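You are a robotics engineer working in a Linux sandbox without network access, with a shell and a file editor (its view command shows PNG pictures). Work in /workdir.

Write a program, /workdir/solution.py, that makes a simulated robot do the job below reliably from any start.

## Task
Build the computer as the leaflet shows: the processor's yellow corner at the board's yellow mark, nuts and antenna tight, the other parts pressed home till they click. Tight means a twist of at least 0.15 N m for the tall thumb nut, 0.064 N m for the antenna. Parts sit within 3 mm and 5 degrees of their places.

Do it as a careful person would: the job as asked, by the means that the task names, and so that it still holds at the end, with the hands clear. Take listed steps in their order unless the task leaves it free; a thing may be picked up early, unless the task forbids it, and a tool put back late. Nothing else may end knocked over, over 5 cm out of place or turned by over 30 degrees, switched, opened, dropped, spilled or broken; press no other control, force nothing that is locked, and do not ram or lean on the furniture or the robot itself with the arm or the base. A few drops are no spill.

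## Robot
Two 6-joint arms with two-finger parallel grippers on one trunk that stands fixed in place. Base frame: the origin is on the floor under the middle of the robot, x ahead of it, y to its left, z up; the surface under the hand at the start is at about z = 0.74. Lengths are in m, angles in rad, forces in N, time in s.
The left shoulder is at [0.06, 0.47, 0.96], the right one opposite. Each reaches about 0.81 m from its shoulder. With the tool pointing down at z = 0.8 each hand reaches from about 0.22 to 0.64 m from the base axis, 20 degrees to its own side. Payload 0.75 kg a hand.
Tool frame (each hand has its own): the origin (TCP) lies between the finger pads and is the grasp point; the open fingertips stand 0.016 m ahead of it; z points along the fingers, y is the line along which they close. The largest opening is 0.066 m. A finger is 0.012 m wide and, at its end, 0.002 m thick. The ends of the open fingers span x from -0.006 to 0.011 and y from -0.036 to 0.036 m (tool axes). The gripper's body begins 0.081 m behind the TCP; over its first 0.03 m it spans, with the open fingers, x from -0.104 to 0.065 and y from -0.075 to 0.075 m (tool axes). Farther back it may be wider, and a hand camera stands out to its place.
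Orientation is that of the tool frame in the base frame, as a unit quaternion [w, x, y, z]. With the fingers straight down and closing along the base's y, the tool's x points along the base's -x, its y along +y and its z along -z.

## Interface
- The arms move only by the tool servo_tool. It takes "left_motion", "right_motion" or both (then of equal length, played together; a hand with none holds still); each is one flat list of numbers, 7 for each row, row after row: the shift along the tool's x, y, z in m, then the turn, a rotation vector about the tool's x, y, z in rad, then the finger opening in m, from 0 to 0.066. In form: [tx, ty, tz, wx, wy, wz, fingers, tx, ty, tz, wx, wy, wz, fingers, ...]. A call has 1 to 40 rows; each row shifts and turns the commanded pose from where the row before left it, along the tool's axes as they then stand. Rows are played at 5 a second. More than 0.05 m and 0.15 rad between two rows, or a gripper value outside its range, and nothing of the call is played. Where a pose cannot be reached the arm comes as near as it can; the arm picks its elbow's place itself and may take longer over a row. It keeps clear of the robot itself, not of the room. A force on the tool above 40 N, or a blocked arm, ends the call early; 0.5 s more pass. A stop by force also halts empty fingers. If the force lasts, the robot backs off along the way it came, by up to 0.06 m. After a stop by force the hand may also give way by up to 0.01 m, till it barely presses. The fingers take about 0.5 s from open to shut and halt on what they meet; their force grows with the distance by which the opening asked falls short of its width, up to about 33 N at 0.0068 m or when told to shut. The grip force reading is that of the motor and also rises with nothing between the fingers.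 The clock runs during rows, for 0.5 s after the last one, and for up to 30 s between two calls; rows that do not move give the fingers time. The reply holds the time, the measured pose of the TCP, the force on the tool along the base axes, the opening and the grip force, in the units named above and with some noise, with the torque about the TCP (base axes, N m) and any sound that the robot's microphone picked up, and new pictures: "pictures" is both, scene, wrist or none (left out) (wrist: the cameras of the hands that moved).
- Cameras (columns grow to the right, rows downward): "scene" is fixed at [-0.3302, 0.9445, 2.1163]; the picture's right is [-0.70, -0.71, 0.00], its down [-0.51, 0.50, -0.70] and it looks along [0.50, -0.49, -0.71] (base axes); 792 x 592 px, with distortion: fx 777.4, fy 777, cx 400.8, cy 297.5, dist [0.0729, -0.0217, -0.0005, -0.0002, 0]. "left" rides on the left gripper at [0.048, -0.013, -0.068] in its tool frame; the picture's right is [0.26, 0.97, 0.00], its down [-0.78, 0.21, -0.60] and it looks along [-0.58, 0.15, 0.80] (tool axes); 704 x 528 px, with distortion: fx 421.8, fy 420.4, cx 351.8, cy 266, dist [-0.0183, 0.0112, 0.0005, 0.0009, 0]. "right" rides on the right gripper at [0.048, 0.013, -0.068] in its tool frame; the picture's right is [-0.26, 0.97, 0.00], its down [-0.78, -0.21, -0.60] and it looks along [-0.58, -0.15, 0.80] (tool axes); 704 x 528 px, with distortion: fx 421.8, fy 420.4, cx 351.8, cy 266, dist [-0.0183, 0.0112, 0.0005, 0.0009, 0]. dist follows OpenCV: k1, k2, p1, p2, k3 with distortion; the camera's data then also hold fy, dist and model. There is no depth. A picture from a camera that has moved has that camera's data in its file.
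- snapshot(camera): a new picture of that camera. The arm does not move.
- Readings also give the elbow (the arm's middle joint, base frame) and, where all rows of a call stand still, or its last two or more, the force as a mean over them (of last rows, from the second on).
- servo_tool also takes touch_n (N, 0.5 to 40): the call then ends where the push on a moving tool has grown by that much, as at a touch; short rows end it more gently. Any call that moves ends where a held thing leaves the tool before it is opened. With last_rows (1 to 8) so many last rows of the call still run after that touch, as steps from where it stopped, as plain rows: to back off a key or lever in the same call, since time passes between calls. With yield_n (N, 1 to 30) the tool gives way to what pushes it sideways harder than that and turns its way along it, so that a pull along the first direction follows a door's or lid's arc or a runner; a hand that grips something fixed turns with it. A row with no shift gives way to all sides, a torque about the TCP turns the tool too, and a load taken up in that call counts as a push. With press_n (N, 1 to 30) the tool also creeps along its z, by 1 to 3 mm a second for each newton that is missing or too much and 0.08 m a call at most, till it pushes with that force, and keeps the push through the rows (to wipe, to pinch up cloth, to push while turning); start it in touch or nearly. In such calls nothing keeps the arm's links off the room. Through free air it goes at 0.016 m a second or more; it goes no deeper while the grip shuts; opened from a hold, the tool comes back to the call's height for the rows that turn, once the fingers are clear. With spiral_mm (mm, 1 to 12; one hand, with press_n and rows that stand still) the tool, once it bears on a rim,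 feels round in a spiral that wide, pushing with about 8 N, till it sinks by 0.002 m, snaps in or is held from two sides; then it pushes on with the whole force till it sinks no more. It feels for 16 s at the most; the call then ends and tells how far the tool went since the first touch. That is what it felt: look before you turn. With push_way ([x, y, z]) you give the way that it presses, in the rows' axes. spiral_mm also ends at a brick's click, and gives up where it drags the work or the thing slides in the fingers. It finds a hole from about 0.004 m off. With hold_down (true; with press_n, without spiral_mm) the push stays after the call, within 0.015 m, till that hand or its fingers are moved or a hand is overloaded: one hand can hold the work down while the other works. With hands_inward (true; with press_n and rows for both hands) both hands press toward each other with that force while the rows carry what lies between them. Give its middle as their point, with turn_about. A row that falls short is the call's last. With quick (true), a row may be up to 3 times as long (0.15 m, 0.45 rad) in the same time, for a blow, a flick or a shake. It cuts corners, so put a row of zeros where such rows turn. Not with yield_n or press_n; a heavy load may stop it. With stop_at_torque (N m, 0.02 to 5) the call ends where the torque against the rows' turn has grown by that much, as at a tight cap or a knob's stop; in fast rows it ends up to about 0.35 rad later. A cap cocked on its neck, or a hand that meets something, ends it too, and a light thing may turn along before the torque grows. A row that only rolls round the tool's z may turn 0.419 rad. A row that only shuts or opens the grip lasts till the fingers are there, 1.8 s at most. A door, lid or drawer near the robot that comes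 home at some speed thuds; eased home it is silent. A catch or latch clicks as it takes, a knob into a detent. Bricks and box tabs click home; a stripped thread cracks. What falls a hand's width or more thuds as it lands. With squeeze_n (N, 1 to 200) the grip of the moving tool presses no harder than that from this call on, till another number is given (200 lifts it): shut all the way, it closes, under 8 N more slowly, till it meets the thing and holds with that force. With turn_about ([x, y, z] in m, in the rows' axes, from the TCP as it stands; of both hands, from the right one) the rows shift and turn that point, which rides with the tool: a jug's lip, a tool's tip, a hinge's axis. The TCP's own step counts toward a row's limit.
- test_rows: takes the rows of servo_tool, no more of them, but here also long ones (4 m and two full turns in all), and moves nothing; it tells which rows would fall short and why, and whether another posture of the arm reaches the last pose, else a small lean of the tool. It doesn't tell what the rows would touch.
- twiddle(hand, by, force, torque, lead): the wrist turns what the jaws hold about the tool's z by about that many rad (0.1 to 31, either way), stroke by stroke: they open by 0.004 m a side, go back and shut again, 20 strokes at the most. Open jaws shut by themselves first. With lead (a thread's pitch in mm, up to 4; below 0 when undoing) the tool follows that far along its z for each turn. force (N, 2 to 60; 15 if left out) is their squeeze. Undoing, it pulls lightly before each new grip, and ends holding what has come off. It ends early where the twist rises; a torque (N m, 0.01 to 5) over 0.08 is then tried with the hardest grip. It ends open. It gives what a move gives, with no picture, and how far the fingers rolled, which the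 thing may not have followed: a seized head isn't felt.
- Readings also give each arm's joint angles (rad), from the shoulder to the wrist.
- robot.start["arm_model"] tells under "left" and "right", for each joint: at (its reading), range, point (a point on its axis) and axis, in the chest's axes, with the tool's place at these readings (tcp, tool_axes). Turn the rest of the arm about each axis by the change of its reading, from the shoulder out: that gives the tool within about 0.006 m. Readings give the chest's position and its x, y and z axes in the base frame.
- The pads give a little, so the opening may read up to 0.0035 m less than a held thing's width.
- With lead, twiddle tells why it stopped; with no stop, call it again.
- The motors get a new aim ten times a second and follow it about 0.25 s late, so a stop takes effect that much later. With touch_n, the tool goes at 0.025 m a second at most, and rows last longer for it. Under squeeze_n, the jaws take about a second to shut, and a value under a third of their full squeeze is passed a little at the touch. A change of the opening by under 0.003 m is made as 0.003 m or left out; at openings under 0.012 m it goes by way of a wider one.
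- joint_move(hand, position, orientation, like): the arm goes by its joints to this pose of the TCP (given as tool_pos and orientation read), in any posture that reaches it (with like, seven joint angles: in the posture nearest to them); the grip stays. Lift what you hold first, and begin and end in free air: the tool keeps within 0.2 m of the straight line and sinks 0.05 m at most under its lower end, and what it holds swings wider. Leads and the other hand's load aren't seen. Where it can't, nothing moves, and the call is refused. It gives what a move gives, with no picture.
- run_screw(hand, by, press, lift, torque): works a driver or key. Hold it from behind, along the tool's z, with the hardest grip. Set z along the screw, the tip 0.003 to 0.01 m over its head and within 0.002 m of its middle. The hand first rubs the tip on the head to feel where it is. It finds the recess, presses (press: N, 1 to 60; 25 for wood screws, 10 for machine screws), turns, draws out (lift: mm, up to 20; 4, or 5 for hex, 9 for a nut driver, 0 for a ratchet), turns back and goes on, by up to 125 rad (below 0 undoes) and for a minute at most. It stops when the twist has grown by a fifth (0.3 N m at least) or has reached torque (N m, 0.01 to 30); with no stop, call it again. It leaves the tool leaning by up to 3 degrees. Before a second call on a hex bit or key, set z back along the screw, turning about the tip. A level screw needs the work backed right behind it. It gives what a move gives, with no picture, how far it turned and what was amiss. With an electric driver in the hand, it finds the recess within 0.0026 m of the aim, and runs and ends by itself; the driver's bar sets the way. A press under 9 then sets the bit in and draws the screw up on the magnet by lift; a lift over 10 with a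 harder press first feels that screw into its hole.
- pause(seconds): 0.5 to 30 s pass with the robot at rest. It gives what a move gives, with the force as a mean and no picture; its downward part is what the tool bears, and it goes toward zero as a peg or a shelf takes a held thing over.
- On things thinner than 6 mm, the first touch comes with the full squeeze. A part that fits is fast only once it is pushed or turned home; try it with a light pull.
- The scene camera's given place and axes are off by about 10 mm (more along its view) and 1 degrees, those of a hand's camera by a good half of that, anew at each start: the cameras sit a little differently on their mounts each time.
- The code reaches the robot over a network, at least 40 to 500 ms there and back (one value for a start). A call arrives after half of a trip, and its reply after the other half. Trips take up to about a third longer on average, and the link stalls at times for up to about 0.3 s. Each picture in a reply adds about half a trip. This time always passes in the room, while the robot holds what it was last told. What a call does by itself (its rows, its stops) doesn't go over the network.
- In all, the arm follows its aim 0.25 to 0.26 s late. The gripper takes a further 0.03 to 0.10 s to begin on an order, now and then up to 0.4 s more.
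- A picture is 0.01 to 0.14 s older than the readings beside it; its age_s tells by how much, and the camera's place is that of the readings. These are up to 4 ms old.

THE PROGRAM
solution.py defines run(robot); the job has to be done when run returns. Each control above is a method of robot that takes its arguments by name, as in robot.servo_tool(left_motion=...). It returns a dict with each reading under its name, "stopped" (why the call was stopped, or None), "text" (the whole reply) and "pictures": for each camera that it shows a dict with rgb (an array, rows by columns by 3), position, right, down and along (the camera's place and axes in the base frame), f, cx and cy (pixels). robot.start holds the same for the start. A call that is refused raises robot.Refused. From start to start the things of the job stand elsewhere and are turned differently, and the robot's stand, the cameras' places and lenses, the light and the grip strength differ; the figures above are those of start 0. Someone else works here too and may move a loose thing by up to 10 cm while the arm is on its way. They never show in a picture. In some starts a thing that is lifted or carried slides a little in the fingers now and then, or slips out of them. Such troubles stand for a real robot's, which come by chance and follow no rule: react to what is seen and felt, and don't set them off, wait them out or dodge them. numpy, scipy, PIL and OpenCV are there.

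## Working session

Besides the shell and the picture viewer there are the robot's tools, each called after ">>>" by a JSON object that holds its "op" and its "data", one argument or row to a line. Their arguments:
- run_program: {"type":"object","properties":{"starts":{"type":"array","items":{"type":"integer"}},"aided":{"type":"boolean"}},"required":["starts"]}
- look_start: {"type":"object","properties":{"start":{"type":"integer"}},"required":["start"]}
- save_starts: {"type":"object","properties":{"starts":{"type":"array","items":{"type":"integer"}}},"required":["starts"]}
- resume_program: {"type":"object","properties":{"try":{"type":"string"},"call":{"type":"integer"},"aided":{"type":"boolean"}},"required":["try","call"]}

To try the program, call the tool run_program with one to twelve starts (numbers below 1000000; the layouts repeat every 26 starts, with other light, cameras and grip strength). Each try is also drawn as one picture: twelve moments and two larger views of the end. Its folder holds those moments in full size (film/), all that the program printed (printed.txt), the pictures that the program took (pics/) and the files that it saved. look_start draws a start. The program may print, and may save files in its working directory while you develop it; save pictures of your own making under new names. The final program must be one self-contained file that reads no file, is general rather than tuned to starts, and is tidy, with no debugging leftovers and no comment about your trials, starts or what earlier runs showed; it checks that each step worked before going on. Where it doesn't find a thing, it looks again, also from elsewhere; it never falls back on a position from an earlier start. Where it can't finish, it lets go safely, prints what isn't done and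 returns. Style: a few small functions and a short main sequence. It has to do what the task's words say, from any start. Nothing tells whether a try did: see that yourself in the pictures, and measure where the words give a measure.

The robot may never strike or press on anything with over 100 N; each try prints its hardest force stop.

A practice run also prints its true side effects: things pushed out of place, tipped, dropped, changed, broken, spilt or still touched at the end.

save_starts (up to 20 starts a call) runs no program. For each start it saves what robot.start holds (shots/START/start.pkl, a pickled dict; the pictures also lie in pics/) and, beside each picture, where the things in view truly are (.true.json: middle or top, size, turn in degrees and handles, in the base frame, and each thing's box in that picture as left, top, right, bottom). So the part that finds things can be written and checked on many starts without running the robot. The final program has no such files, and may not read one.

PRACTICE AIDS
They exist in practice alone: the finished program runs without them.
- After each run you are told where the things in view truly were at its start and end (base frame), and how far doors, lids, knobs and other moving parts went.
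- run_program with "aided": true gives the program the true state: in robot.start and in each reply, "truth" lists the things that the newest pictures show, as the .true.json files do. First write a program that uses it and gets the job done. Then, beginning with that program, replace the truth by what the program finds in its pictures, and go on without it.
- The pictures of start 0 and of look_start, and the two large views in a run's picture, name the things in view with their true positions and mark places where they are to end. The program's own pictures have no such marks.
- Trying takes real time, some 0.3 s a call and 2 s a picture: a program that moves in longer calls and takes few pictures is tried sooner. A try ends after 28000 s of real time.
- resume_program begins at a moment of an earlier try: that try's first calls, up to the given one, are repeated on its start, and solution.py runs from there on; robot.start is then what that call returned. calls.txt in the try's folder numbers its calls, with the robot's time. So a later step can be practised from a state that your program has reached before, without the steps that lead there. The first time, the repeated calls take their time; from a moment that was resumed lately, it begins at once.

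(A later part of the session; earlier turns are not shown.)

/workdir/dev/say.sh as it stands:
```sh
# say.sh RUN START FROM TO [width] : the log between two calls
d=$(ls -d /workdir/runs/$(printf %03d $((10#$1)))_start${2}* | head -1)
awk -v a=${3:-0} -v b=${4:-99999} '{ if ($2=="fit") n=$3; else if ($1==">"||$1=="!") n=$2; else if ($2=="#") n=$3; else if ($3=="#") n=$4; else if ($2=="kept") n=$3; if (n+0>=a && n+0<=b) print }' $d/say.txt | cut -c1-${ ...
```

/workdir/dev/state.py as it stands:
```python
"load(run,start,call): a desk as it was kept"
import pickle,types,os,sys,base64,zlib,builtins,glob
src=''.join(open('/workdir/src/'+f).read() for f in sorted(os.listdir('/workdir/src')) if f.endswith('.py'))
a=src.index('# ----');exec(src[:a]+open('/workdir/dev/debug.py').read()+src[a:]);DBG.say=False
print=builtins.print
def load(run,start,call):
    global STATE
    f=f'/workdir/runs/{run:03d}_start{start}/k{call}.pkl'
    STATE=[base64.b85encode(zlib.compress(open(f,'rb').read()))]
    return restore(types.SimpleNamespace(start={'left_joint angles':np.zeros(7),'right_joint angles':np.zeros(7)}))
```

```bash
cd /workdir && bash dev/say.sh 066 346 585 900 170 | grep -v " fit \|travel\|recognise" | head -150
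```

```text
   . at grip [-0.4  0.1  0.1  0.1 -0.3  0.1]
shut # 594 p [376.4 441.  781.4] lag [-1.  5.  0.  1.  1.  3.] F [0.4 0.  5. ] gap 5.9
shut # 595 p [376.4 441.  781.4] lag [-1.  5.  0.  1.  1.  3.] F [ 0.9 -0.2  4.7] gap 5.9
haul # 596 p [375.2 441.4 792.9] lag [  0. -25.  -5.  -3.   3.  14.] F [ 3.5 -1.2 -8.1] gap 5.9
  ! 597 servo_tool {} stopped in row 4 (left hand): the held thing left the tool; the commanded pose is now the measured one []
597 mishap I have lost the white memory stick
== kept 597 mishap  t 1095.3
   . found white memory stick [285.2 351.4 743.9   5.3  -3.6 -76.1] 6 true z 5 [-69.6 -38.2  -1.2] 0
   . found white memory stick [344.4 433.6 746.7   0.1  -3.3  13.3] 3 true z 5 [-3.6  7.5 -1.4] 3
   . found white memory stick [344.6 433.6 746.6  -0.   -4.   13.6] 4 true z 5 [-3.6  7.4 -1.5] 3
   . plan [ 6.6  0.  38.6  0.  10.   0. ] 0.0 [-0.13  0.29  2.23 -0.04  0.74 -0.4 ] [-0.55  0.65  1.52 -0.19  1.11 -0.52]
   . at grip [ 0.2  0.1  0.5 -0.  -0.3 -0.2]
shut # 620 p [348.8 435.5 784.3] lag [ 0.  5. -2.  3.  0. -2.] F [-0.3 -0.5  3.7] gap 5.9
shut # 621 p [348.8 435.5 784.3] lag [ 0.  5. -2.  3.  0. -4.] F [-0.9 -0.3  3.9] gap 5.9
haul # 622 p [348.  435.6 796. ] lag [ -0. -25.  -4.   2.   2.   3.] F [ 0.5  0.3 -8.3] gap 5.9
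haul # 623 p [346.8 436.4 808. ] lag [ -2. -23. -10.  -1.   2.   3.] F [-2.1  1.1 -8.5] gap 5.9
haul # 624 p [349.  435.1 820.1] lag [ -2. -25.  -8.  -0.   1.  -7.] F [-1.3  0.3 -7.1] gap 5.9
== kept 624 picked white memory stick t 1149.7
   . watch 25
  > 627 [-2.6  3.9 35.8  0.6  0.4 -0.2] [-2.6  4.3 36.5  2.1  0.9  0.1] 0.7 F [-3.3  2.8  2. ] true z 56 [ 0.6  9.1 -1.3] 1
  > 629 [ 3.2 -4.3 13.9 -0.5 -0.4 -0.1] [ 2.6 -4.9 13.5 -1.4 -0.2 -0.1] 0.9 F [ 2.6 -1.9  3.8] true z 34 [ 0.6  7.9 -1.2] 2
  > 634 [-0.5 -0.6  9.  -0.1  0.   0.3] [-0.4 -1.   9.1 -0.3 -0.1  0.2] 0.87 F [-9.7  6.2  1.1] true z 29 [ 0.6  8.5 -0.6] 1
  > 640 [-0.1 -0.   4.7 -0.1 -0.3  0.1] [-0.3  0.2  4.9  0.  -0.3  0. ] 0.93 F [-8.2  5.4  6.8] true z 25 [-0.6  8.4 -0.8] 0
press 5 # 641 p [426.  212.9 800.4] lag [ 1. 25. -2. -0. -7.  4.] F [-7.8  5.3 11.1] gap 5.9
press 11 # 642 p [425.9 212.7 799.1] lag [ 1. 34.  1.  5. -7.  4.] F [-6.7  4.3 16.7] gap 5.9
  ! 643 servo_tool {} None ['heard: snap']
press 17 # 643 p [426.3 213.  795.8] lag [-1. 39.  5.  9. -3.  4.] F [ 0.6 -0.7 19. ] gap 5.9
  > 647 [-0.   0.5 -0.6  0.2 -0.1  0.1] [-0.3 -0.2 -1.  -1.1  0.1  0.1] 0.98 F [-1.9  1.  -6.1] true z 20 [-0.8  8.2 -1.8] 0
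== kept 647 placed white memory stick t 1188.0
   . ===== red memory stick
   . plan [ 6.6  0.  38.6  0.  10.   0. ] 180.0 [-0.33  0.49  1.89 -0.2   0.9  -0.47] [-0.87  0.75  1.32  0.08  0.96  2.15]
   . at grip [ 0.9 -0.1  0.8 -0.1  0.2  0.1]
shut # 662 p [402.3 329.8 780.8] lag [ 0.  5. -2. -1.  2.  2.] F [0.3 1.3 3.3] gap 5.9
shut # 663 p [402.3 329.7 780.9] lag [ 1.  5. -2. -1.  2.  2.] F [-0.2  0.5  3.8] gap 5.9
haul # 664 p [401.4 330.7 791.6] lag [  0. -29.  -2.  -3.  -1.   5.] F [-2.   0.2 -7.3] gap 5.9
haul # 665 p [401.9 329.4 805.1] lag [ -0. -28.  -4.  -2.  -1.   4.] F [-1.9  0.1 -7.9] gap 5.9
haul # 666 p [402.1 329.9 816.3] lag [ -1. -25. -11.   0.  10.   6.] F [-2.1  1.5 -8.6] gap 5.9
== kept 666 picked red memory stick t 1217.4
   . watch 13
  > 669 [-2.3 -1.4 38.8 -0.4  0.5 -0.2] [-1.6 -2.7 38.2 -1.7  0.1  0. ] 0.46 F [ 1.2 -0.8  3.2] true z 59 [-27.3   7.2  -1.4] 1
  > 671 [ 0.7  0.7 10.7 -0.1 -0.   0.3] [ 0.7  0.7 10.2  0.1 -0.2  0.5] 0.49 F [ 2.7 -3.3  2.5] true z 20 [  1.6 -15.9   8.6] 1
  > 676 [ 0.5 -0.5  8.4 -0.1 -0.3 -0.1] [ 0.2 -0.4  8.2  0.  -0.2 -0.1] 0.48 F [-5.1  4.8  1.6] true z 20 [  2.  -15.    6.6] 1
  > 682 [-0.1  1.3  7.8  0.2  0.1 -0.1] [-2.4  1.8  4.2  1.1  1.8 -0.8] 0.64 F [-2.6  2.7 14.2] true z 20 [  4.1 -17.1   2.6] 1
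  > 684 [0.9 0.3 9.9 0.1 0.4 0.1] [ 0.2  0.6 10.7  0.   0.5  0.3] 0.55 F [-9.  10.3 -0.1] true z 20 [  1.9 -16.3   9.1] 1
  > 687 [-0.1  0.1 10.2  0.1 -0.   0.1] [-0.3  0.3 10.2  0.1  0.   0.3] 0.55 F [-6.7  7.6  1.3] true z 20 [  2.5 -15.7   8.6] 1
  > 693 [ 1.  -0.9  1.3  0.  -0.2  0.5] [-4.  -1.   1.7 -0.   4.   0.7] 0.64 F [ 0.5 -1.1 12.9] true z 20 [  4.9 -14.6   0.1] 1
  > 695 [ 3.  -2.5  5.1 -0.4 -0.2  0.4] [ 2.2 -2.4  5.5 -0.4  0.7  0.2] 0.46 F [-11.1  12.4   2.1] true z 20 [ -0.3 -13.5   3.9] 1
  > 700 [-0.9  0.2  9.7  0.1  0.1 -0. ] [-0.7 -0.   9.9  0.   0.1 -0.1] 0.51 F [-3.   3.2  1.3] true z 20 [  3.  -15.5   8.3] 1
  > 706 [-0.7  1.5  5.2  0.3  0.3  0.3] [-1.2  1.5  5.1  0.7  0.9  0.4] 0.66 F [ 2.2 -1.9  9.5] true z 20 [  3.4 -16.9   3.5] 1
press 5 # 707 p [412.9  71.6 801.5] lag [ 2. 22. -3. -8.  5.  9.] F [-10.9  12.    8.3] gap 5.9
press 11 # 708 p [412.9  71.5 801.4] lag [  1.  36.   2. -10.   6.   7.] F [-1.6  3.1 15.7] gap 5.9
press 17 # 709 p [413.   71.6 801.2] lag [-1. 50.  6. -9.  7.  2.] F [-0.3  1.7 22.6] gap 5.9
press 22 # 710 p [413.   71.5 801.1] lag [-4. 61. 11. -8.  6.  1.] F [-7.2 10.3 23.3] gap 5.9
press 27 # 711 p [413.1  71.5 801. ] lag [ -5.  73.  14. -11.   6.   1.] F [ 3.5 -0.7 32. ] gap 5.9
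press 32 # 712 p [413.   71.5 800.9] lag [ -5.  85.  17. -14.   7.  -1.] F [-7.7 11.9 34.1] gap 5.9
  > 714 [ 0.7  0.4  7.5  0.1 -0.1  0.1] [-1.  -0.5  8.5 -0.8  3.8 -0.1] 0.51 F [ 3.6 -2.9 -5.6] true z 20 [  2.2 -15.2   6.9] 1
  > 719 [ 0.1  0.3  9.1 -0.  -0.  -0.3] [-0.3  0.5  9.4 -0.1  0.1 -0.2] 0.51 F [-5.5  4.4  0.3] true z 20 [  2.3 -15.9   7.8] 1
  > 725 [-0.7  1.8  6.2  0.4  0.1  0.2] [-0.6  2.3  6.2  1.4  0.1  0.2] 0.5 F [1.7 0.1 7.2] true z 20 [  2.8 -17.3   4.6] 1
  > 727 [-1.3  1.1 13.   0.2  0.2  0.4] [-1.4  1.4 13.   0.9  0.3  0.4] 0.47 F [-5.9  7.6  0.8] true z 20 [  3.5 -16.6  11.4] 1
  > 731 [ 0.2  0.1  9.1 -0.4 -0.2  0. ] [-0.3 -0.4  8.8 -1.7  0.2  0.1] 0.5 F [-7.2  7.4  1.9] true z 20 [  2.4 -15.7   7.2] 1
  > 735 [-0.7 -0.4  4.4  0.2  0.2 -0.1] [-1.1 -0.2  4.8  0.1  1.  -0.3] 0.54 F [-8.2  8.5  4.4] true z 20 [  3.  -15.4   3.2] 1
press 5 # 736 p [412.6  72.5 801.7] lag [  2.  27. -12.  -5.  10.   0.] F [-12.1  11.6   5.3] gap 5.9
press 11 # 737 p [412.7  72.3 801.6] lag [ 1. 36.  3. -4. -0. -2.] F [-11.3  10.3  12.2] gap 5.9
press 17 # 738 p [412.9  72.2 801.4] lag [-1. 50.  7. -1. -1. -2.] F [ 4.1 -4.1 20.5] gap 5.9
press 22 # 739 p [412.9  71.8 801.4] lag [-2. 62.  9. -0.  1. -3.] F [ 6.  -5.8 27.8] gap 5.9
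press 27 # 740 p [412.8  72.  801.3] lag [-2. 74. 12.  1.  2. -3.] F [-6.9  7.4 27.2] gap 5.9
press 32 # 741 p [412.8  71.9 801.2] lag [-2. 83. 21.  2. -5. -3.] F [-11.8  11.7  30.1] gap 5.9
741 mishap the red memory stick does not go in
== kept 741 mishap  t 1347.2
   . watch 20
  > 751 [-1.4  0.9 45.3  0.5  0.5  0.1] [-24.5   0.1  47.4  -0.3   4.2   0.5] 0.64 F [-4.3  3.7  0.7] true z 63 [ 0.8  7.8 -1.3] 4
  > 753 [-3.3 -1.  11.  -0.3  0.   0.5] [-3.4 -0.7 10.5 -0.3  0.2  0.3] 0.73 F [ 2.6 -0.9  3.3] true z 31 [ 1.   7.1 -1.1] 1
  > 758 [-0.4 -0.2 10.  -0.6 -0.2 -0. ] [-0.2 -0.1 10.2 -0.5 -0.   0.1] 0.75 F [-4.5  4.9  1.3] true z 31 [ 0.9  7.7 -1.4] 0
  > 764 [ 0.4 -0.1  5.1 -0.1 -0.1  0.2] [ 0.3 -0.3  5.1  0.2 -0.2  0.5] 0.63 F [ 1.8 -1.1  7.2] true z 25 [ 1.5  8.  -1.5] 1
press 5 # 765 p [393.2  72.2 804.7] lag [-3. 27. -1.  6. -5.  8.] F [0.  0.2 9.8] gap 5.9
press 11 # 766 p [392.5  72.  802.9] lag [-1. 39.  1. -1. -1. 12.] F [-0.1  0.9 14.1] gap 5.9
press 17 # 767 p [392.2  72.  800.7] lag [-1. 49.  6.  1.  0.  8.] F [ 3.  -2.6 21.2] gap 5.9
press 22 # 768 p [392.2  72.  800.6] lag [-3. 59. 13.  3. -3.  8.] F [-8.8  9.1 21.4] gap 5.9
press 27 # 769 p [392.2  72.1 800.4] lag [-5. 71. 19.  6. -4.  5.] F [-0.4  2.  29.1] gap 5.9
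press 32 # 770 p [392.3  72.1 800.2] lag [-6. 83. 21.  6. -2.  5.] F [ 6.3 -3.8 33.9] gap 5.9
  > 772 [ 1.5 -0.8  0.6 -0.1 -0.4  0.6] [-0.  -0.7  1.5  0.1  1.6  0.7] 0.78 F [  8.  -10.9 -17.1] true z 20 [ 1.8  7.5 -1.1] 2
  > 777 [-0.4 -0.3  9.   0.3  0.5  0.2] [-2.9  1.4  9.1  1.2  0.4  0.5] 0.74 F [ 4.6 -3.9  1.9] true z 29 [ 1.1  7.5 -1.5] 1
  > 783 [0.2 0.1 5.  0.1 0.1 0.2] [ 0.3 -0.1  5.  -1.   0.2  0.3] 0.71 F [-11.   11.8   5.4] true z 25 [ 1.1  7.3 -1.5] 1
press 5 # 784 p [389.8  73.2 802.6] lag [  3.  16.  15.  -6. -15.  16.] F [ 3.8 -5.2 12.7] gap 5.9
press 11 # 785 p [389.3  73.6 800.3] lag [ 1. 31.  9. -0. -4. 10.] F [-6.7  6.  13.9] gap 5.9
press 17 # 786 p [389.3  73.7 800.2] lag [-0. 46. 11.  4. -3. 10.] F [ 1.7 -0.8 22.5] gap 5.9
press 22 # 787 p [389.2  73.7 800.1] lag [-1. 57. 16.  6. -4. 10.] F [-10.5  12.1  21.7] gap 5.9
press 27 # 788 p [389.4  73.7 800. ] lag [-2. 69. 20.  7. -5.  8.] F [-1.1  1.9 30. ] gap 5.9
press 32 # 789 p [389.3  73.8 800.1] lag [-3. 51. 22.  7. -4.  9.] F [ 0.7  1.3 23.5] gap 5.9
  > 791 [ 1.5 -0.8  0.8 -0.4 -0.2  0.4] [-0.  -0.7  1.8 -0.2  1.7  0.7] 0.78 F [  1.7  -3.  -16.9] true z 20 [ 1.6  8.4 -0.8] 2
  > 796 [ 0.2  0.4  9.3  0.  -0.1 -0.1] [-1.3  1.6  9.5  1.8  0.   0.1] 0.74 F [-0.8  0.7  2.6] true z 30 [ 1.9  7.3 -1.1] 1
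  > 801 [-0.   0.2  5.   0.1 -0.   0.2] [ 0.   0.1  4.8 -0.7 -0.   0.1] 0.66 F [0.4 0.6 7.9] true z 25 [ 1.6  8.1 -1.7] 2
press 5 # 802 p [388.7  74.2 803.9] lag [ 3. -9.  8. -4. -8.  8.] F [ 10.  -10.5   5. ] gap 5.9
press 11 # 803 p [388.1  74.5 801.5] lag [ 1. 34.  7.  1. -3.  7.] F [-8.   7.8 14.7] gap 5.9
press 17 # 804 p [388.1  74.3 800.3] lag [ 0. 46. 12.  4. -3.  7.] F [-9.4 11.6 20.5] gap 5.9
press 22 # 805 p [388.2  74.3 800.2] lag [-0. 58. 16.  5. -4.  7.] F [-2.6  3.8 24.5] gap 5.9
press 27 # 806 p [388.2  74.3 800.1] lag [-1. 70. 19.  7. -4.  6.] F [-4.9  8.  27.9] gap 5.9
press 32 # 807 p [388.4  74.4 799.6] lag [-2. 81. 22.  8. -3.  6.] F [-1.5  3.4 34.4] gap 5.9
  > 809 [ 1.2 -0.4  0.1 -0.3 -0.2  0.3] [-0.  -0.3  1.2 -0.2  1.6  0.2] 0.79 F [  3.9  -3.5 -17.7] true z 20 [ 1.7  7.5 -1.3] 2
  > 814 [-0.8 -1.   9.1 -0.2  0.1  0.2] [-2.4 -0.6  9.1 -0.4  0.   0.8] 0.72 F [-3.1  2.4  1.2] true z 30 [ 1.7  7.4 -1.4] 1
  > 820 [-0.1  0.3  3.9 -0.1 -0.1  0.2] [ 0.3 -0.1  3.9 -0.7  0.   0.3] 0.66 F [ 3.3 -3.  10. ] true z 25 [ 0.9  7.7 -1.6] 1
press 5 # 821 p [386.4  75.3 802.1] lag [  3.  17.  12.  -3. -12.  12.] F [-1.8  1.1 12.3] gap 5.9
press 11 # 822 p [385.7  75.4 799.9] lag [ 2. 31.  8.  4. -4.  8.] F [ 0.   0.9 17. ] gap 5.9
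press 17 # 823 p [385.7  75.5 799.8] lag [ 1. 45. 12.  9. -5.  8.] F [-7.2  7.1 18.7] gap 5.9
press 22 # 824 p [385.7  75.5 799.9] lag [ 1. 25. 16. 10. -8.  8.] F [ 1.9 -1.5 13.9] gap 5.9
press 27 # 825 p [385.7  75.6 799.8] lag [ 0. 40. 15. 10. -4.  8.] F [ 10.4 -10.5  19.4] gap 5.9
press 32 # 826 p [385.7  75.6 799.5] lag [-1. 81. 17. 12. -6.  8.] F [-10.9  12.1  31. ] gap 5.9
  > 828 [ 1.7 -1.   0.3 -0.6 -0.3  0.3] [ 0.2 -0.5  1.7 -0.5  1.6  0.3] 0.78 F [ -5.7   4.4 -16.8] true z 20 [ 0.6  7.7 -0.8] 2
  > 833 [-0.6 -0.7  9.7  0.1  0.2  0.4] [-1.4 -0.7  9.8  0.   0.2  0.6] 0.72 F [-1.1  2.6  1. ] true z 31 [ 0.8  7.2 -1.7] 0
  > 839 [ 0.2 -0.   4.9  0.1  0.   0.3] [ 0.4 -0.1  4.8 -0.  -0.   0.3] 0.68 F [-5.2  7.8  6.9] true z 26 [ 1.   6.7 -1.7] 0
press 5 # 840 p [385.3  76.4 803.6] lag [  0.  22.   5.   3. -11.  10.] F [-13.6  14.7  10.1] gap 5.9
press 11 # 841 p [385.   76.1 801.7] lag [ 3. 34. 11.  2. -8. 12.] F [-1.2  2.6 15.3] gap 5.9
press 17 # 842 p [384.9  76.3 799.8] lag [ 2. 44. 14.  6. -7. 12.] F [-9.1 10.3 19.5] gap 5.9
press 22 # 843 p [384.9  76.3 799.9] lag [ 1. 26. 17. 10. -8. 12.] F [ 1.1 -1.8 14. ] gap 5.9
press 27 # 844 p [384.9  76.3 799.8] lag [ 0. 39. 16. 13. -5. 12.] F [ 9.2 -9.7 20.9] gap 5.9
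press 32 # 845 p [384.9  76.3 799.5] lag [ 0. 81. 17. 15. -6. 12.] F [-11.5  13.   30.4] gap 5.9
845 mishap the red memory stick does not go in
== kept 845 mishap  t 1525.2
  ! 861 servo_tool {'press_n': 9, 'spiral_mm': 3, 'push_way': [0.26754003395663206, 0.005171885263141172, 0.9635328649471739]} stopped in row 10 (left hand): it sank and 
   . plan [ 6.6  0.  38.6  0.  10.   0. ] 180.0 [-0.37  0.44  1.99 -0.2   0.83 -0.52] [-0.88  0.72  1.38  0.09  0.92  2.18]
   . at grip [-0.4  0.3  0.5  0.1 -0.1  0.1]
shut # 873 p [380.6 323.4 778.6] lag [-1.  4.  2. -1. -1.  4.] F [-3.   1.5  4.2] gap 5.9
shut # 874 p [380.6 323.4 778.6] lag [-1.  4.  2. -1. -1.  4.] F [-3.4  1.5  4.7] gap 5.9
haul # 875 p [379.5 324.7 788.9] lag [ -1. -29.  -4.  -3.   2.  12.] F [ 2.9 -0.7 -7.7] gap 5.9
haul # 876 p [378.6 324.  801.5] lag [ -1. -29. -10.  -3.   4.  16.] F [-1.1  1.1 -7.2] gap 5.9
haul # 877 p [379.9 324.2 815. ] lag [ -1. -25. -15.  -4.   6.  15.] F [-1.7  1.  -7.1] gap 5.9
== kept 877 picked red memory stick t 1596.3
   . watch 18
  > 880 [-2.1 -3.1 36.  -0.8 -0.1  0.4] [-6.9 -0.9 37.   0.1 -0.8  0.9] 0.7 F [ 1.2 -0.4  3.6] true z 57 [ 2.1  6.6 -1.6] 1
  > 882 [-0.3 -0.2 10.2 -0.1 -0.1  0.2] [-0.2 -0.4 10.  -0.2 -0.3  0.1] 0.7 F [ 3.3 -2.8  3.7] true z 31 [ 1.9  6.2 -1.6] 1
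  > 887 [ 0.4  0.1  8.7 -0.2 -0.3 -0.3] [ 0.1 -0.3  8.6 -0.9 -0.2 -0.2] 0.7 F [-7.4  8.2  1.1] true z 29 [ 2.4  6.8 -1. ] 1
  > 893 [-0.2  0.3  4.3  0.1  0.1  0.3] [ 0.1 -0.   4.6 -0.7  0.6 -0.3] 0.74 F [-3.6  4.7  7.3] true z 24 [ 3.   6.6 -1. ] 1
press 5 # 894 p [403.3  78.  797.2] lag [  1.  23.   7. -11.  -8.   3.] F [-6.   7.5 10.9] gap 5.9
press 11 # 895 p [403.   77.9 796.2] lag [  1.  36.   8. -17.  -2.   4.] F [-0.8  0.7 17.5] gap 5.9
  ! 896 servo_tool {} None ['heard: snap']
press 17 # 896 p [403.3  78.1 793.5] lag [ -3.  47.   9. -20.   9.   6.] F [ 2.8 -1.  18.7] gap 5.9
  > 900 [-0.1 -0.2 -0.   0.1  0.   0.5] [ 0.1 -0.6  0.1 -0.6  0.2  0.5] 0.86 F [-1.6  2.  -5.6] true z 21 [ 2.8  7.3 -1.5] 0
== kept 900 placed red memory stick t 1640.5
   . ===== red memory stick
   . plan [ 6.6  0.  38.6  0.  10.   0. ] 0.0 [-0.18  0.35  2.15 -0.18  0.79 -0.34] [-0.51  0.59  1.62 -0.18  1.07 -0.44]
```

```bash
cd /workdir && bash dev/say.sh 066 346 597 672 170 | grep "fit \|found\|=====\|recog" | head -90
```

```text
   . fit 604 left board 0.65 321 u 1.2 [-0.7 -0.6  0.2 -0.   0.  -0.2]
   . fit 604 left processor stand 0.0 0 u 0.0 [0. 0. 0. 0. 0. 0.]
   . fit 604 left memory rack 0.46 457 u 2.2 [-0.   1.3  0.3  0.1 -0.   0.3]
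   . fit 604 left drive rack 0.0 0 u 0.0 [0. 0. 0. 0. 0. 0.]
   . fit 604 left holder 0.0 0 u 0.0 [0. 0. 0. 0. 0. 0.]
   . fit 604 left card rack 0.0 0 u 0.0 [0. 0. 0. 0. 0. 0.]
   . fit 604 left heat sink 0.0 0 u 0.0 [0. 0. 0. 0. 0. 0.]
   . fit 604 left white memory stick 0.31 430 u 3.8 [-6.  11.4  1.5  6.  -0.7 -3.3]
   . recognise white memory stick 0.3088 0.728 [0.293 0.346 0.789] -104 180
   . fit 604 left white memory stick 0.21 503 u 2.7 [-0.2  9.6  1.   7.1 -0.  -2.9]
   . recognise white memory stick 0.2086 0.7058 [0.285 0.334 0.82 ] 127 180
   . fit 604 left white memory stick 0.19 265 u 1.1 [-0.9 -0.8 -2.8  0.5  2.2 -2.1]
   . recognise white memory stick 0.1887 0.664 [0.312 0.379 0.752] 106 90
   . fit 604 left white memory stick 0.5 263 u 1.4 [-3.1  1.3 -0.3  6.   0.5  0.2]
   . recognise white memory stick 0.5022 0.6529 [0.284 0.348 0.745] -76 0
   . fit 604 left white memory stick 0.09 462 u 1.7 [-0.1  3.3 -4.3  3.2  1.4  1.3]
   . recognise white memory stick 0.0932 4.425 [0.34  0.449 0.935] -19 42
   . fit 604 left white memory stick 0.22 349 u 3.3 [  0.9   0.9 -10.1   1.   -0.1   0.4]
   . recognise white memory stick 0.2151 4.3977 [0.341 0.471 0.928] 144 21
   . fit 604 left white memory stick 0.24 488 u 1.3 [-0.2  0.6 -1.  -4.6 -3.4  1.3]
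   . recognise white memory stick 0.2384 4.0949 [0.32 0.44 0.94] -42 60
   . fit 604 left white memory stick 0.24 506 u 2.5 [-3.   2.4 -2.6  7.  10.1 -6.4]
   . recognise white memory stick 0.2436 4.0474 [0.329 0.453 0.959] 46 167
   . found white memory stick [285.2 351.4 743.9   5.3  -3.6 -76.1] 6 true z 5 [-69.6 -38.2  -1.2] 0
   . fit 606 left board 0.68 135 u 1.4 [ 1.8  0.   1.3 -0.1 -0.1  0.1]
   . fit 606 left processor stand 0.0 0 u 0.0 [0. 0. 0. 0. 0. 0.]
   . fit 606 left memory rack 0.5 536 u 3.2 [-0.3  1.4 -0.3 -0.1  0.1  0.5]
   . fit 606 left drive rack 0.0 0 u 0.0 [0. 0. 0. 0. 0. 0.]
   . fit 606 left holder 0.0 0 u 0.0 [0. 0. 0. 0. 0. 0.]
   . fit 606 left card rack 0.0 0 u 0.0 [0. 0. 0. 0. 0. 0.]
   . fit 606 left heat sink 0.0 0 u 0.0 [0. 0. 0. 0. 0. 0.]
   . fit 606 left white memory stick 0.89 327 u 2.4 [-5.6  1.1  3.  -0.1 -3.4  1.9]
   . recognise white memory stick 0.8871 1.2405 [0.349 0.434 0.745] 12 0
   . fit 606 left white memory stick 0.68 273 u 0.6 [ 0.1  0.2  1.6  0.4 -1.5  0.6]
   . recognise white memory stick 0.6834 1.0567 [0.372 0.439 0.745] 12 0
   . fit 606 left white memory stick 0.27 221 u 3.9 [-4.4  6.1 -8.3 -1.3 -2.6  4.5]
   . recognise white memory stick 0.2719 1.0226 [0.353 0.406 0.752] -167 90
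   . fit 606 left white memory stick 0.64 217 u 0.8 [-0.6  0.3  2.2  0.7  0.9 -0.8]
   . recognise white memory stick 0.6415 0.8424 [0.398 0.443 0.743] 12 0
   . fit 606 left white memory stick 0.3 240 u 3.6 [ 1.9  3.3 -0.5  6.8 14.1  9.3]
   . recognise white memory stick 0.2967 1.9947 [0.346 0.447 0.938] 121 33
   . fit 606 left white memory stick 0.06 406 u 0.7 [ 0.9 -1.  -0.3 -2.2 -1.6  3.2]
   . recognise white memory stick 0.0557 1.8532 [0.331 0.471 0.963] -88 155
   . fit 606 left white memory stick 0.02 106 u 0.2 [ 0.6  0.   0.1  0.1 -0.9 -0.1]
   . recognise white memory stick 0.0176 1.6728 [0.321 0.435 0.981] -11 145
   . fit 606 left white memory stick 0.0 0 u 0.0 [0. 0. 0. 0. 0. 0.]
   . recognise white memory stick 0.0 1.6593 [0.341 0.512 0.919] 143 25
   . found white memory stick [344.4 433.6 746.7   0.1  -3.3  13.3] 3 true z 5 [-3.6  7.5 -1.4] 3
   . fit 608 left board 0.68 202 u 1.5 [-0.7 -1.3  1.  -0.2  0.1 -0.1]
   . fit 608 left processor stand 1.0 38 u 1.0 [ 0.3 -0.8  0.7  0.1 -0.1 -0.1]
   . fit 608 left memory rack 0.53 492 u 3.4 [ 0.1  1.4 -0.4  0.   0.   0.5]
   . fit 608 left drive rack 0.0 0 u 0.0 [0. 0. 0. 0. 0. 0.]
   . fit 608 left holder 0.0 0 u 0.0 [0. 0. 0. 0. 0. 0.]
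   . fit 608 left card rack 0.0 0 u 0.0 [0. 0. 0. 0. 0. 0.]
   . fit 608 left heat sink 0.0 0 u 0.0 [0. 0. 0. 0. 0. 0.]
   . fit 608 left white memory stick 0.88 252 u 1.8 [-3.4  0.5  2.1 -0.4 -4.1  2.1]
   . recognise white memory stick 0.8792 1.2587 [0.348 0.434 0.746] 12 0
   . fit 608 left white memory stick 0.0 0 u 0.0 [0. 0. 0. 0. 0. 0.]
   . recognise white memory stick 0.0 0.8972 [0.372 0.508 0.913] 177 0
   . fit 608 left white memory stick 0.77 166 u 0.4 [-0.2  0.4  1.2 -0.1  0.1 -0. ]
   . recognise white memory stick 0.7738 0.8583 [0.378 0.44  0.745] 12 0
   . fit 608 left white memory stick 0.58 249 u 0.6 [ 1.4 -0.1  0.9 -0.2 -2.3  1.6]
   . recognise white memory stick 0.5797 0.7099 [0.312 0.426 0.744] 11 0
   . fit 608 left white memory stick 0.0 25 u 0.0 [ 0. -0.  0.  0. -0. -0.]
   . recognise white memory stick 0.0015 1.1626 [0.332 0.413 0.95 ] 160 47
   . fit 608 left white memory stick 0.88 251 u 3.1 [-8.8 -2.   1.4 -3.7 -2.   2. ]
   . recognise white memory stick 0.8779 1.1285 [0.353 0.437 0.746] 12 4
   . fit 608 left white memory stick 0.18 108 u 1.3 [-2.1 -1.9 -3.2 -0.6  1.9 -0.6]
   . recognise white memory stick 0.1752 1.073 [0.352 0.475 0.94 ] -46 39
   . fit 608 left white memory stick 0.66 172 u 1.4 [ 1.3 -3.6 -1.7 -7.  -0.5  0.8]
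   . recognise white memory stick 0.6553 1.0542 [0.383 0.43  0.751] 11 18
   . found white memory stick [344.6 433.6 746.6  -0.   -4.   13.6] 4 true z 5 [-3.6  7.4 -1.5] 3
   . fit 610 left board 0.58 27 u 0.4 [ 0.2 -0.5  0.4 -0.  -0.   0. ]
   . fit 610 left processor stand 0.0 0 u 0.0 [0. 0. 0. 0. 0. 0.]
   . fit 610 left memory rack 0.32 215 u 2.1 [ 0.3  1.6  0.2  0.1 -0.   0.4]
   . fit 610 left drive rack 0.0 0 u 0.0 [0. 0. 0. 0. 0. 0.]
   . fit 610 left holder 0.0 0 u 0.0 [0. 0. 0. 0. 0. 0.]
   . fit 610 left card rack 0.0 0 u 0.0 [0. 0. 0. 0. 0. 0.]
   . fit 610 left heat sink 0.0 0 u 0.0 [0. 0. 0. 0. 0. 0.]
   . fit 610 left white memory stick 0.86 301 u 2.9 [ 0.2  3.7  1.4  5.   0.6 -0.5]
   . fit 612 left white memory stick 0.82 347 u 3.0 [ 0.8 -1.1 -0.7 -2.1 -0.8 -0.3]
   . fit 614 left white memory stick 0.93 378 u 3.7 [-0.6 -1.3 -1.2 -2.6  0.5  0.2]
   . fit 627 right board 0.84 900 u 1.3 [-0.3  0.4  0.4  0.1  0.  -0.3]
   . fit 627 left board 0.67 899 u 1.1 [ 0.   0.9 -0.2  0.1  0.   0.1]
   . fit 627 right white memory stick 0.7 333 u 1.9 [-0.   1.4  0.5  2.   0.4 -0.2]
   . fit 627 left white memory stick 0.53 230 u 1.4 [-0.1 -0.4  0.3 -0.3  0.1  0.2]
   . fit 627 right white memory stick 0.68 342 u 1.6 [1.1 1.6 0.4 2.3 1.3 1.2]
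   . fit 627 left white memory stick 0.49 230 u 1.5 [ 0.1 -0.1 -0.  -0.2 -0.3 -0.5]
   . fit 629 right board 0.84 900 u 0.6 [-0.  -0.1  0.   0.  -0.  -0. ]
   . fit 629 left board 0.56 681 u 0.9 [ 0.2  0.1  0.2 -0.  -0.   0. ]
```

```bash
cd /workdir && bash dev/say.sh 066 346 648 672 170 | grep "fit \|found\|=====\|recog"; ls runs/066_start346/f06[56]*; cat dev/ims.py
```

```text
   . fit 651 left memory rack 0.49 819 u 3.9 [-0.4  0.9 -0.9 -0.   0.   0.4]
   . fit 651 left memory rack 0.5 820 u 3.5 [-1.4  0.9 -0.9 -0.   0.   0.5]
   . fit 651 left red memory stick 0.55 337 u 0.9 [-0.1  0.1 -0.3 -0.4 -0.1 -0.2]
   . fit 651 left red memory stick 0.62 332 u 1.3 [-0.   0.  -3.1 -1.2  0.5 -0. ]
   . fit 653 left memory rack 0.59 676 u 1.1 [-0.2  0.2 -0.2  0.   0.  -0.1]
   . fit 653 left memory rack 0.58 682 u 1.0 [-0.5  0.2 -0.2  0.  -0.  -0.1]
   . fit 653 left red memory stick 0.57 404 u 1.4 [ 0.  -0.1 -0.8 -0.4 -0.1  0. ]
   . fit 669 right board 0.7 900 u 0.8 [ 0.3  0.2 -0.5 -0.  -0.  -0. ]
   . fit 669 left board 0.62 900 u 2.3 [ 1.3 -0.8  1.5 -0.1 -0.2 -0.2]
   . fit 669 right red memory stick 0.38 324 u 1.5 [-0.3 -0.9  1.2 -0.9 -0.2  0.1]
   . fit 669 left red memory stick 0.46 231 u 0.9 [-0.1  0.3  0.1 -0.3 -0.  -0. ]
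   . fit 669 right red memory stick 0.37 309 u 1.1 [ 0.3 -1.3  1.2 -1.8 -0.3  0. ]
   . fit 669 left red memory stick 0.46 232 u 1.0 [-0.3  0.7  0.2  0.5 -0.1  0.1]
   . fit 669 right red memory stick 0.37 322 u 1.0 [-0.7 -1.3  1.2 -1.7 -0.3  0.1]
   . fit 669 left red memory stick 0.45 235 u 0.9 [-0.1  0.7  0.2  0.4 -0.  -0. ]
   . fit 671 right board 0.64 900 u 0.7 [-0.1 -0.1 -0.1 -0.  -0.   0. ]
   . fit 671 left board 0.66 900 u 1.0 [-0.  -0.   0.2  0.   0.  -0. ]
   . fit 671 right red memory stick 0.49 338 u 0.3 [-0.1 -0.  -0.1 -0.  -0.  -0. ]
   . fit 671 left red memory stick 0.47 234 u 0.8 [ 0.1  0.2 -0.   0.2 -0.1  0.1]
   . fit 671 right red memory stick 0.49 336 u 0.3 [-0.7  0.1 -0.2  0.1  0.   0.3]
   . fit 671 left red memory stick 0.57 235 u 3.5 [-0.1  1.  -0.   2.   0.1 -0.5]
   . fit 671 right red memory stick 0.49 333 u 0.3 [-1.4 -0.  -0.2 -0.   0.1  0.2]
   . fit 671 left red memory stick 0.57 234 u 1.3 [-0.   0.2 -0.1  0.6  0.1 -0.4]
runs/066_start346/f0651_476_memory_rack.jpg
runs/066_start346/f0651_477_memory_rack.jpg
runs/066_start346/f0651_478_red_memory_stick.jpg
runs/066_start346/f0651_479_red_memory_stick.jpg
runs/066_start346/f0653_480_memory_rack.jpg
runs/066_start346/f0653_481_memory_rack.jpg
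runs/066_start346/f0653_482_red_memory_stick.jpg
runs/066_start346/f0669_483_board.jpg
runs/066_start346/f0669_484_board.jpg
runs/066_start346/f0669_485_red_memory_stick.jpg
runs/066_start346/f0669_486_red_memory_stick.jpg
runs/066_start346/f0669_487_red_memory_stick.jpg
runs/066_start346/f0669_488_red_memory_stick.jpg
runs/066_start346/f0669_489_red_memory_stick.jpg
runs/066_start346/f0669_490_red_memory_stick.jpg
"ims.py run n1 n2 ... : tiles the last fit overlay of each call"
import sys,glob,cv2,numpy as np
d=glob.glob('/workdir/runs/%03d_start%s'%(int(sys.argv[1].split(':')[0]),(sys.argv[1]+':*').split(':')[1]))[0];ims=[]
for a in sys.argv[2:]:
    n,*w=a.split(':');f=sorted(glob.glob(f'{d}/f{int(n):04d}_*{w[0] if w else ""}*.jpg'));ims.append(cv2.imread(f[-1]))
c=min(len(ims),2 if len(ims)==4 else 3);H=max(i.shape[0] for i in ims);W=max(i.shape[1] for i in ims);S=np.zeros((H*((len(ims)+c-1)//c),W*c,3),np.uint8)
for k,i in enumerate(ims): S[k//c*H:k//c*H+i.shape[0],k%c*W:k%c*W+i.shape[1]]=i
cv2.imwrite('/workdir/dev/s.png',S if c<3 else cv2.resize(S,None,fx=.66,fy=.66,interpolation=cv2.INTER_AREA))
```

```bash
cd /workdir && python3 dev/ims.py 066:346 651:rack 653:rack 669:red 751:red
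```

```text
(no output)
```

View /workdir/dev/s.png

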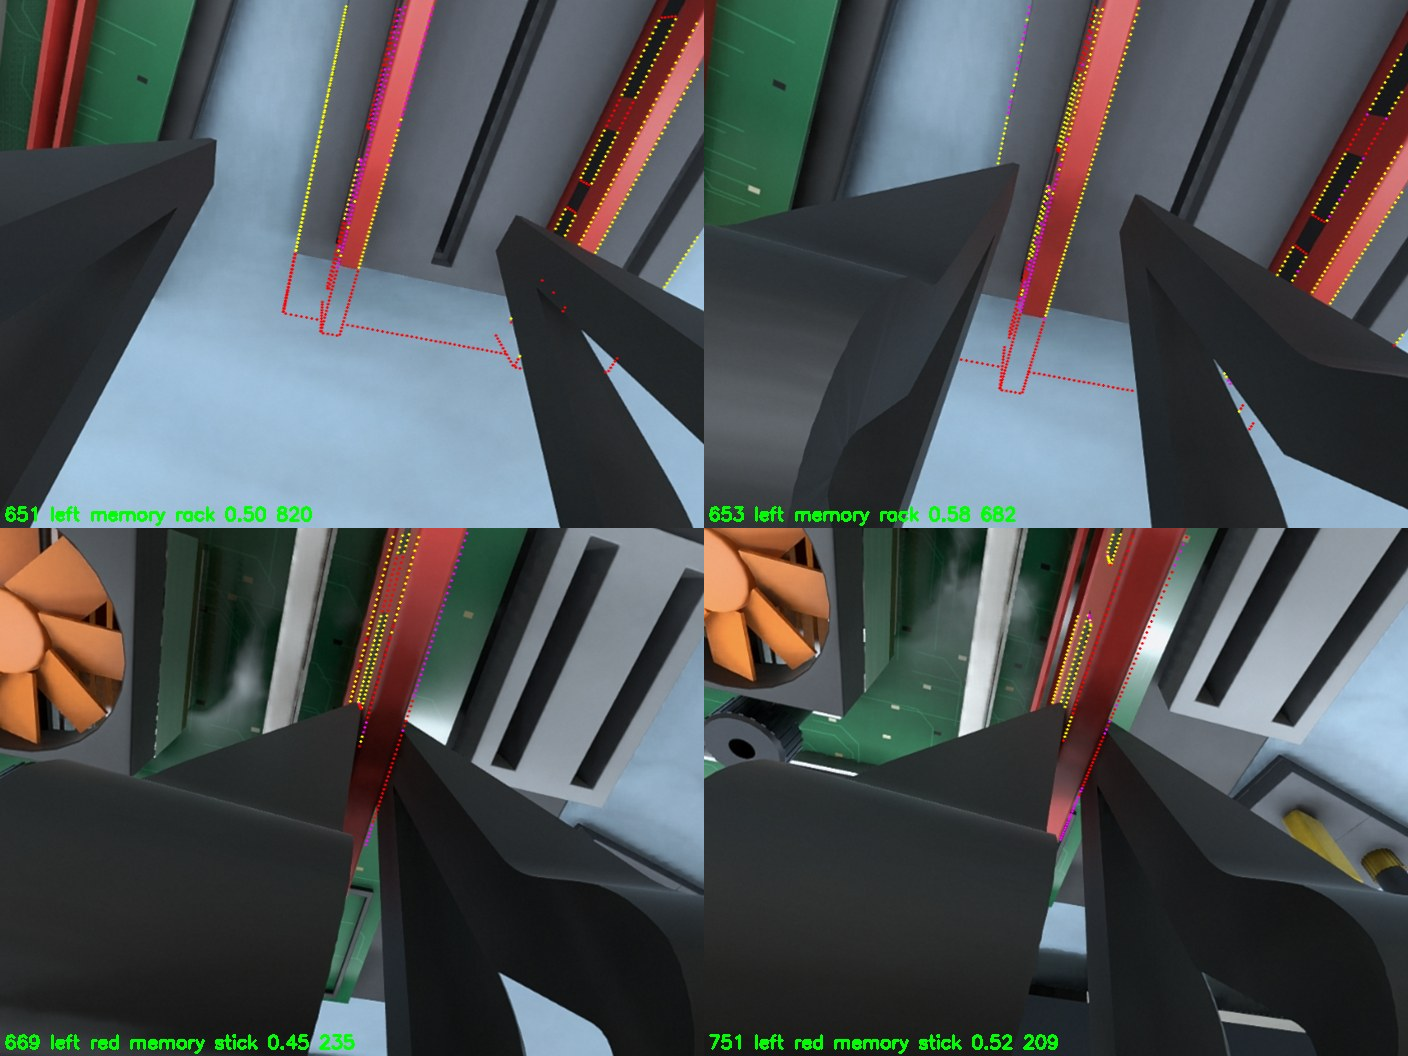

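```bash
cd /workdir && bash dev/say.sh 066 346 0 600 170 | grep "memory\|=====\|move\|slid" | head -70
```

```text
   . fit 22 left memory rack 0.34 726 u 2.4 [-10.3   4.6  -0.5  -0.1  -0.   12.8]
   . recognise memory rack 0.3409 0.5364 [0.424 0.388 0.74 ] 0 0
   . fit 24 left memory rack 0.07 613 u 3.4 [ 15.2 -16.9   0.1  -0.   -0.   15. ]
   . recognise memory rack 0.0725 0.5219 [0.728 0.452 0.74 ] 45 0
   . fit 24 left memory rack 0.05 716 u 2.4 [-10.6   4.4   0.    0.    0.   15.7]
   . recognise memory rack 0.0509 0.5069 [0.728 0.452 0.74 ] -135 0
   . fit 30 left memory rack 0.61 900 u 1.9 [-8.9 -0.3 -0.4 -0.1 -0.  -2. ]
   . recognise memory rack 0.6069 0.5746 [0.392 0.388 0.74 ] 15 0
   . fit 30 left memory rack 0.61 900 u 1.3 [-6.5 -0.8 -0.3  0.   0.  -1.9]
   . recognise memory rack 0.6093 0.5108 [0.36 0.34 0.74] -165 0
   . fit 30 left memory rack 0.07 900 u 2.6 [ 12.    4.8   0.   -0.   -0.  -16.8]
   . recognise memory rack 0.0749 0.5007 [0.408 0.388 0.74 ] 120 0
   . fit 34 right memory rack 0.0 0 u 0.0 [0. 0. 0. 0. 0. 0.]
   . fit 36 right memory rack 0.0 0 u 0.0 [0. 0. 0. 0. 0. 0.]
   . fit 38 right memory rack 0.0 0 u 0.0 [0. 0. 0. 0. 0. 0.]
   . fit 40 right memory rack 0.0 0 u 0.0 [0. 0. 0. 0. 0. 0.]
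   . fit 42 right memory rack 0.0 0 u 0.0 [0. 0. 0. 0. 0. 0.]
   . fit 44 right memory rack 0.0 0 u 0.0 [0. 0. 0. 0. 0. 0.]
   . fit 46 right memory rack 0.01 12 u 0.0 [ 0.  0.  0.  0.  0. -0.]
   . move holder 0.5605 [ 0.   5.1 22.7 -3.9  3.9 89.9] 0.0 [  3.5 -15.6   0.    0.    0.    0. ]
   . slid holder [-0.6  1.3 -0.5  0.   0.1  0.4] from home [  2.9 -14.3  -0.5   0.    0.1   0.4]
   . slid board [-0.3 -0.8  0.3 -0.   0.   0.1] from home [-149.6   -3.5   -0.4    0.     0.1   -0.1]
   . ===== processor
   . ===== cooler
   . ===== thumb nut
   . ===== thumb nut
   . ===== fan
   . ===== white memory stick
   . fit 479 left memory rack 0.62 900 u 5.3 [-0.6 -0.3 -1.5 -0.1  0.1 -0.1]
   . fit 479 left memory rack 0.65 900 u 5.3 [-7.  -0.3 -1.5 -0.1  0.1 -0. ]
   . fit 479 left white memory stick 0.66 340 u 0.5 [ 0.  -0.1 -0.1 -0.3  0.1 -0. ]
   . fit 481 left memory rack 0.7 900 u 2.0 [ 0.   0.  -0.3 -0.1  0.  -0.1]
   . fit 481 left white memory stick 0.66 409 u 1.3 [ 0.  -0.  -0.8 -0.3 -0.1 -0. ]
== kept 489 picked white memory stick t 899.8
   . fit 492 right white memory stick 0.5 340 u 1.5 [ 0.1 -1.1  0.5 -1.4 -0.3  0. ]
   . fit 492 left white memory stick 0.71 236 u 2.2 [ 0.1  0.9  0.   1.1 -0.  -0.1]
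   . fit 492 right white memory stick 0.53 325 u 1.6 [-4.4 -1.4  0.5 -1.9 -0.2 -0.1]
   . fit 492 left white memory stick 0.69 225 u 3.0 [-0.2  1.1  0.   1.6 -0.1 -0. ]
   . fit 494 right white memory stick 0.53 334 u 1.6 [-0.1 -0.3  0.6 -0.3 -0.  -0. ]
   . fit 494 left white memory stick 0.61 236 u 1.3 [ 0.   0.3 -0.1  0.4 -0.  -0. ]
   . fit 494 right white memory stick 0.54 325 u 1.4 [-5.2 -0.5  0.6 -0.8  0.1 -0.2]
   . fit 494 left white memory stick 0.57 224 u 1.6 [ 0.   0.4 -0.1  0.8 -0.1  0.1]
   . fit 499 right white memory stick 0.5 332 u 0.9 [-0.2 -0.3  0.  -0.3  0.1  0. ]
   . fit 499 left white memory stick 0.6 236 u 1.1 [ 0.1  0.3 -0.1  0.4  0.  -0. ]
   . fit 499 right white memory stick 0.52 327 u 1.8 [-5.5 -1.2 -0.  -1.8  0.3 -0.5]
   . fit 499 left white memory stick 0.57 225 u 1.9 [ 0.   0.7 -0.   1.2 -0.2  0.3]
   . fit 505 right white memory stick 0.49 295 u 0.9 [-0.4 -0.1 -0.1 -0.1  0.5  0.1]
   . fit 505 left white memory stick 0.72 235 u 1.5 [ 0.   0.4 -0.   0.6  0.  -0. ]
   . fit 505 right white memory stick 0.5 297 u 0.7 [-2.6 -0.4 -0.1 -0.6  0.6 -0. ]
   . fit 505 left white memory stick 0.51 231 u 1.1 [ 0.  -0.4 -0.  -0.7 -0.1  0.1]
   . fit 508 right white memory stick 0.22 244 u 0.9 [-0.4  0.  -0.2 -0.   0.4  0.1]
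   . fit 508 left white memory stick 0.56 238 u 2.1 [-0.4  0.1  0.4 -0.4  0.6 -0.5]
   . fit 508 right white memory stick 0.55 252 u 1.4 [-6.6 -0.6  0.9 -1.   3.3 -0.2]
   . fit 508 left white memory stick 0.68 229 u 0.5 [ 0.1  0.1  0.  -0.2  0.  -0. ]
   . fit 510 right white memory stick 0.53 311 u 2.4 [-1.2 -0.2  0.3 -0.1  1.6  0.3]
   . fit 510 left white memory stick 0.6 189 u 0.8 [ 0.   0.  -0.1  0.2 -0.   0. ]
   . fit 510 right white memory stick 0.58 312 u 1.9 [-8.6 -0.5  0.6 -0.9  2.1 -0.5]
   . fit 510 left white memory stick 0.47 225 u 1.2 [-0.1  0.1 -0.1  0.7 -0.4  0.8]
   . fit 515 right white memory stick 0.55 336 u 0.8 [-0.  -0.3  0.1 -0.4  0.1  0. ]
   . fit 515 left white memory stick 0.49 228 u 0.5 [ 0.   0.1 -0.   0.2  0.  -0. ]
   . fit 515 right white memory stick 0.56 332 u 0.7 [-1.1 -0.6  0.1 -1.   0.1  0. ]
   . fit 515 left white memory stick 0.36 225 u 0.1 [ 0.  0. -0.  0. -0.  0.]
   . fit 521 right white memory stick 0.48 286 u 2.8 [-1.2 -0.1  0.3 -0.1  1.9  0.3]
   . fit 521 left white memory stick 0.66 229 u 1.5 [-0.   0.4 -0.   0.5  0.1 -0.3]
   . fit 521 right white memory stick 0.5 281 u 1.3 [-5.9 -0.5  0.5 -0.8  2.3 -0.2]
   . fit 521 left white memory stick 0.62 228 u 1.6 [ 0.1  0.8 -0.   1.2 -0.1  0.2]
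   . fit 529 right white memory stick 0.2 339 u 1.2 [ 0.2  0.1 -0.5  0.1  0.2  0.1]
   . fit 529 left white memory stick 0.48 232 u 2.3 [-0.3  0.1  0.2 -0.3  0.7 -0.8]
   . fit 529 right white memory stick 0.52 322 u 0.9 [-2.8 -0.8  1.3 -1.1  4.1  0.2]
   . fit 529 left white memory stick 0.32 233 u 0.2 [ 0.  -0.  -0.   0.   0.1 -0.2]
```

```bash
cd /workdir && cat dev/replay.py; cat dev/shares.py; ls runs | cut -c1-3 | uniq -c | tail -22 | tr '\n' ' '; df -h /workdir | tail -1; python3 dev/ims.py 066:346 22:memory 30:memory; ls runs/066_start346/f0030*
```

```text
"R=Replay(run,start,k); R.to(call) feeds the logged readings; R.views(call) gives that call's pictures"
exec(open('/workdir/dev/state.py').read())
import json
class Replay:
    def __init__(s,run,start,k):
        s.desk=load(run,start,k);s.d=f'/workdir/runs/{run:03d}_start{start}';s.log=pickle.load(open(s.d+'/log.pkl','rb'))['log'];s.n=k;s.files={}
        for side in ('left','right'):
            ls=[l for l in s.log if l['args'].get('pictures')=='wrist' and side+'_motion' in l['args']]
            fs=sorted(glob.glob(f'{s.d}/pics/*_{side}.png'),key=lambda f:int(f.split('/')[-1].split('_')[0]))[-len(ls):] if ls else []
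            for l,f in zip(ls,fs): s.files[l['n'],side]=f
    def to(s,n):
        for l in s.log:
            if s.n<l['n']<=n:
                for a in s.desk.arms: a.read(l['r'])
        s.n=DBG.calls=n
    def shots(s,a=0,b=9999): return sorted(k for k in s.files if a<=k[0]<=b)
    def view(s,n,side):
        s.to(n);f=s.files[n,side];p=json.load(open(f[:-3]+'json'));p['rgb']=cv2.imread(f)[...,::-1]
        return s.desk.view(getattr(s.desk,side).camera,{'pictures':{side:p}})
os.makedirs('/tmp/rp',exist_ok=True);os.chdir('/tmp/rp')
"per part: share of own/watcher camera while held, and estimated vs. true tilt"
import glob,re,sys,numpy as np,collections
A=collections.defaultdict(lambda:collections.defaultdict(list))
for d in sorted(sum([glob.glob('/workdir/runs/%03d_*'%int(r)) for r in sys.argv[1:]],[])):
    part=None;held=False;fits={}
    for l in open(d+'/say.txt'):
        if '=====' in l: part=l.split('===== ')[1].strip();held=False
        if 'picked' in l: held=True
        if 'placed' in l: held=False
        m=re.match(r'\s+\. fit (\d+) (left|right) (.*?) ([01]\.\d+) (\d+) u',l)
        if m and held and m[3]==part: fits[m[2]]=float(m[4])
        if l.startswith('  >') and held:
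            for k,v in fits.items(): A[part][k].append(v)
            fits={}
            v=re.findall(r'\[([^\]]*)\]',l);e=np.array(v[1].split(),float);t=l.split()[-1]
            if 'true z' in l: A[part]['tilt'].append(float(t)-np.hypot(*e[3:5]))
for p,a in A.items(): print('%-20s'%p,*['%s %s'%(k,np.percentile(a[k],[5,50]).round(2)) for k in ('left','right')],'true-est tilt',np.percentile(a['tilt'],[5,50,95,100]).round(1))
      1 045      12 046       1 047       1 048       1 049       1 050       1 051      12 052       1 053       1 054       1 055       1 056      12 057      12 058      12 059      12 060       6 061       8 062       1 063       1 064       1 065      12 066 /dev/vda        252G   23G   59G  28% /
runs/066_start346/f0030_049_board.jpg
runs/066_start346/f0030_050_processor_stand.jpg
runs/066_start346/f0030_051_cooler.jpg
runs/066_start346/f0030_052_thumb_nut.jpg
runs/066_start346/f0030_053_thumb_nut.jpg
runs/066_start346/f0030_054_fan.jpg
runs/066_start346/f0030_055_memory_rack.jpg
runs/066_start346/f0030_056_memory_rack.jpg
runs/066_start346/f0030_057_memory_rack.jpg
```

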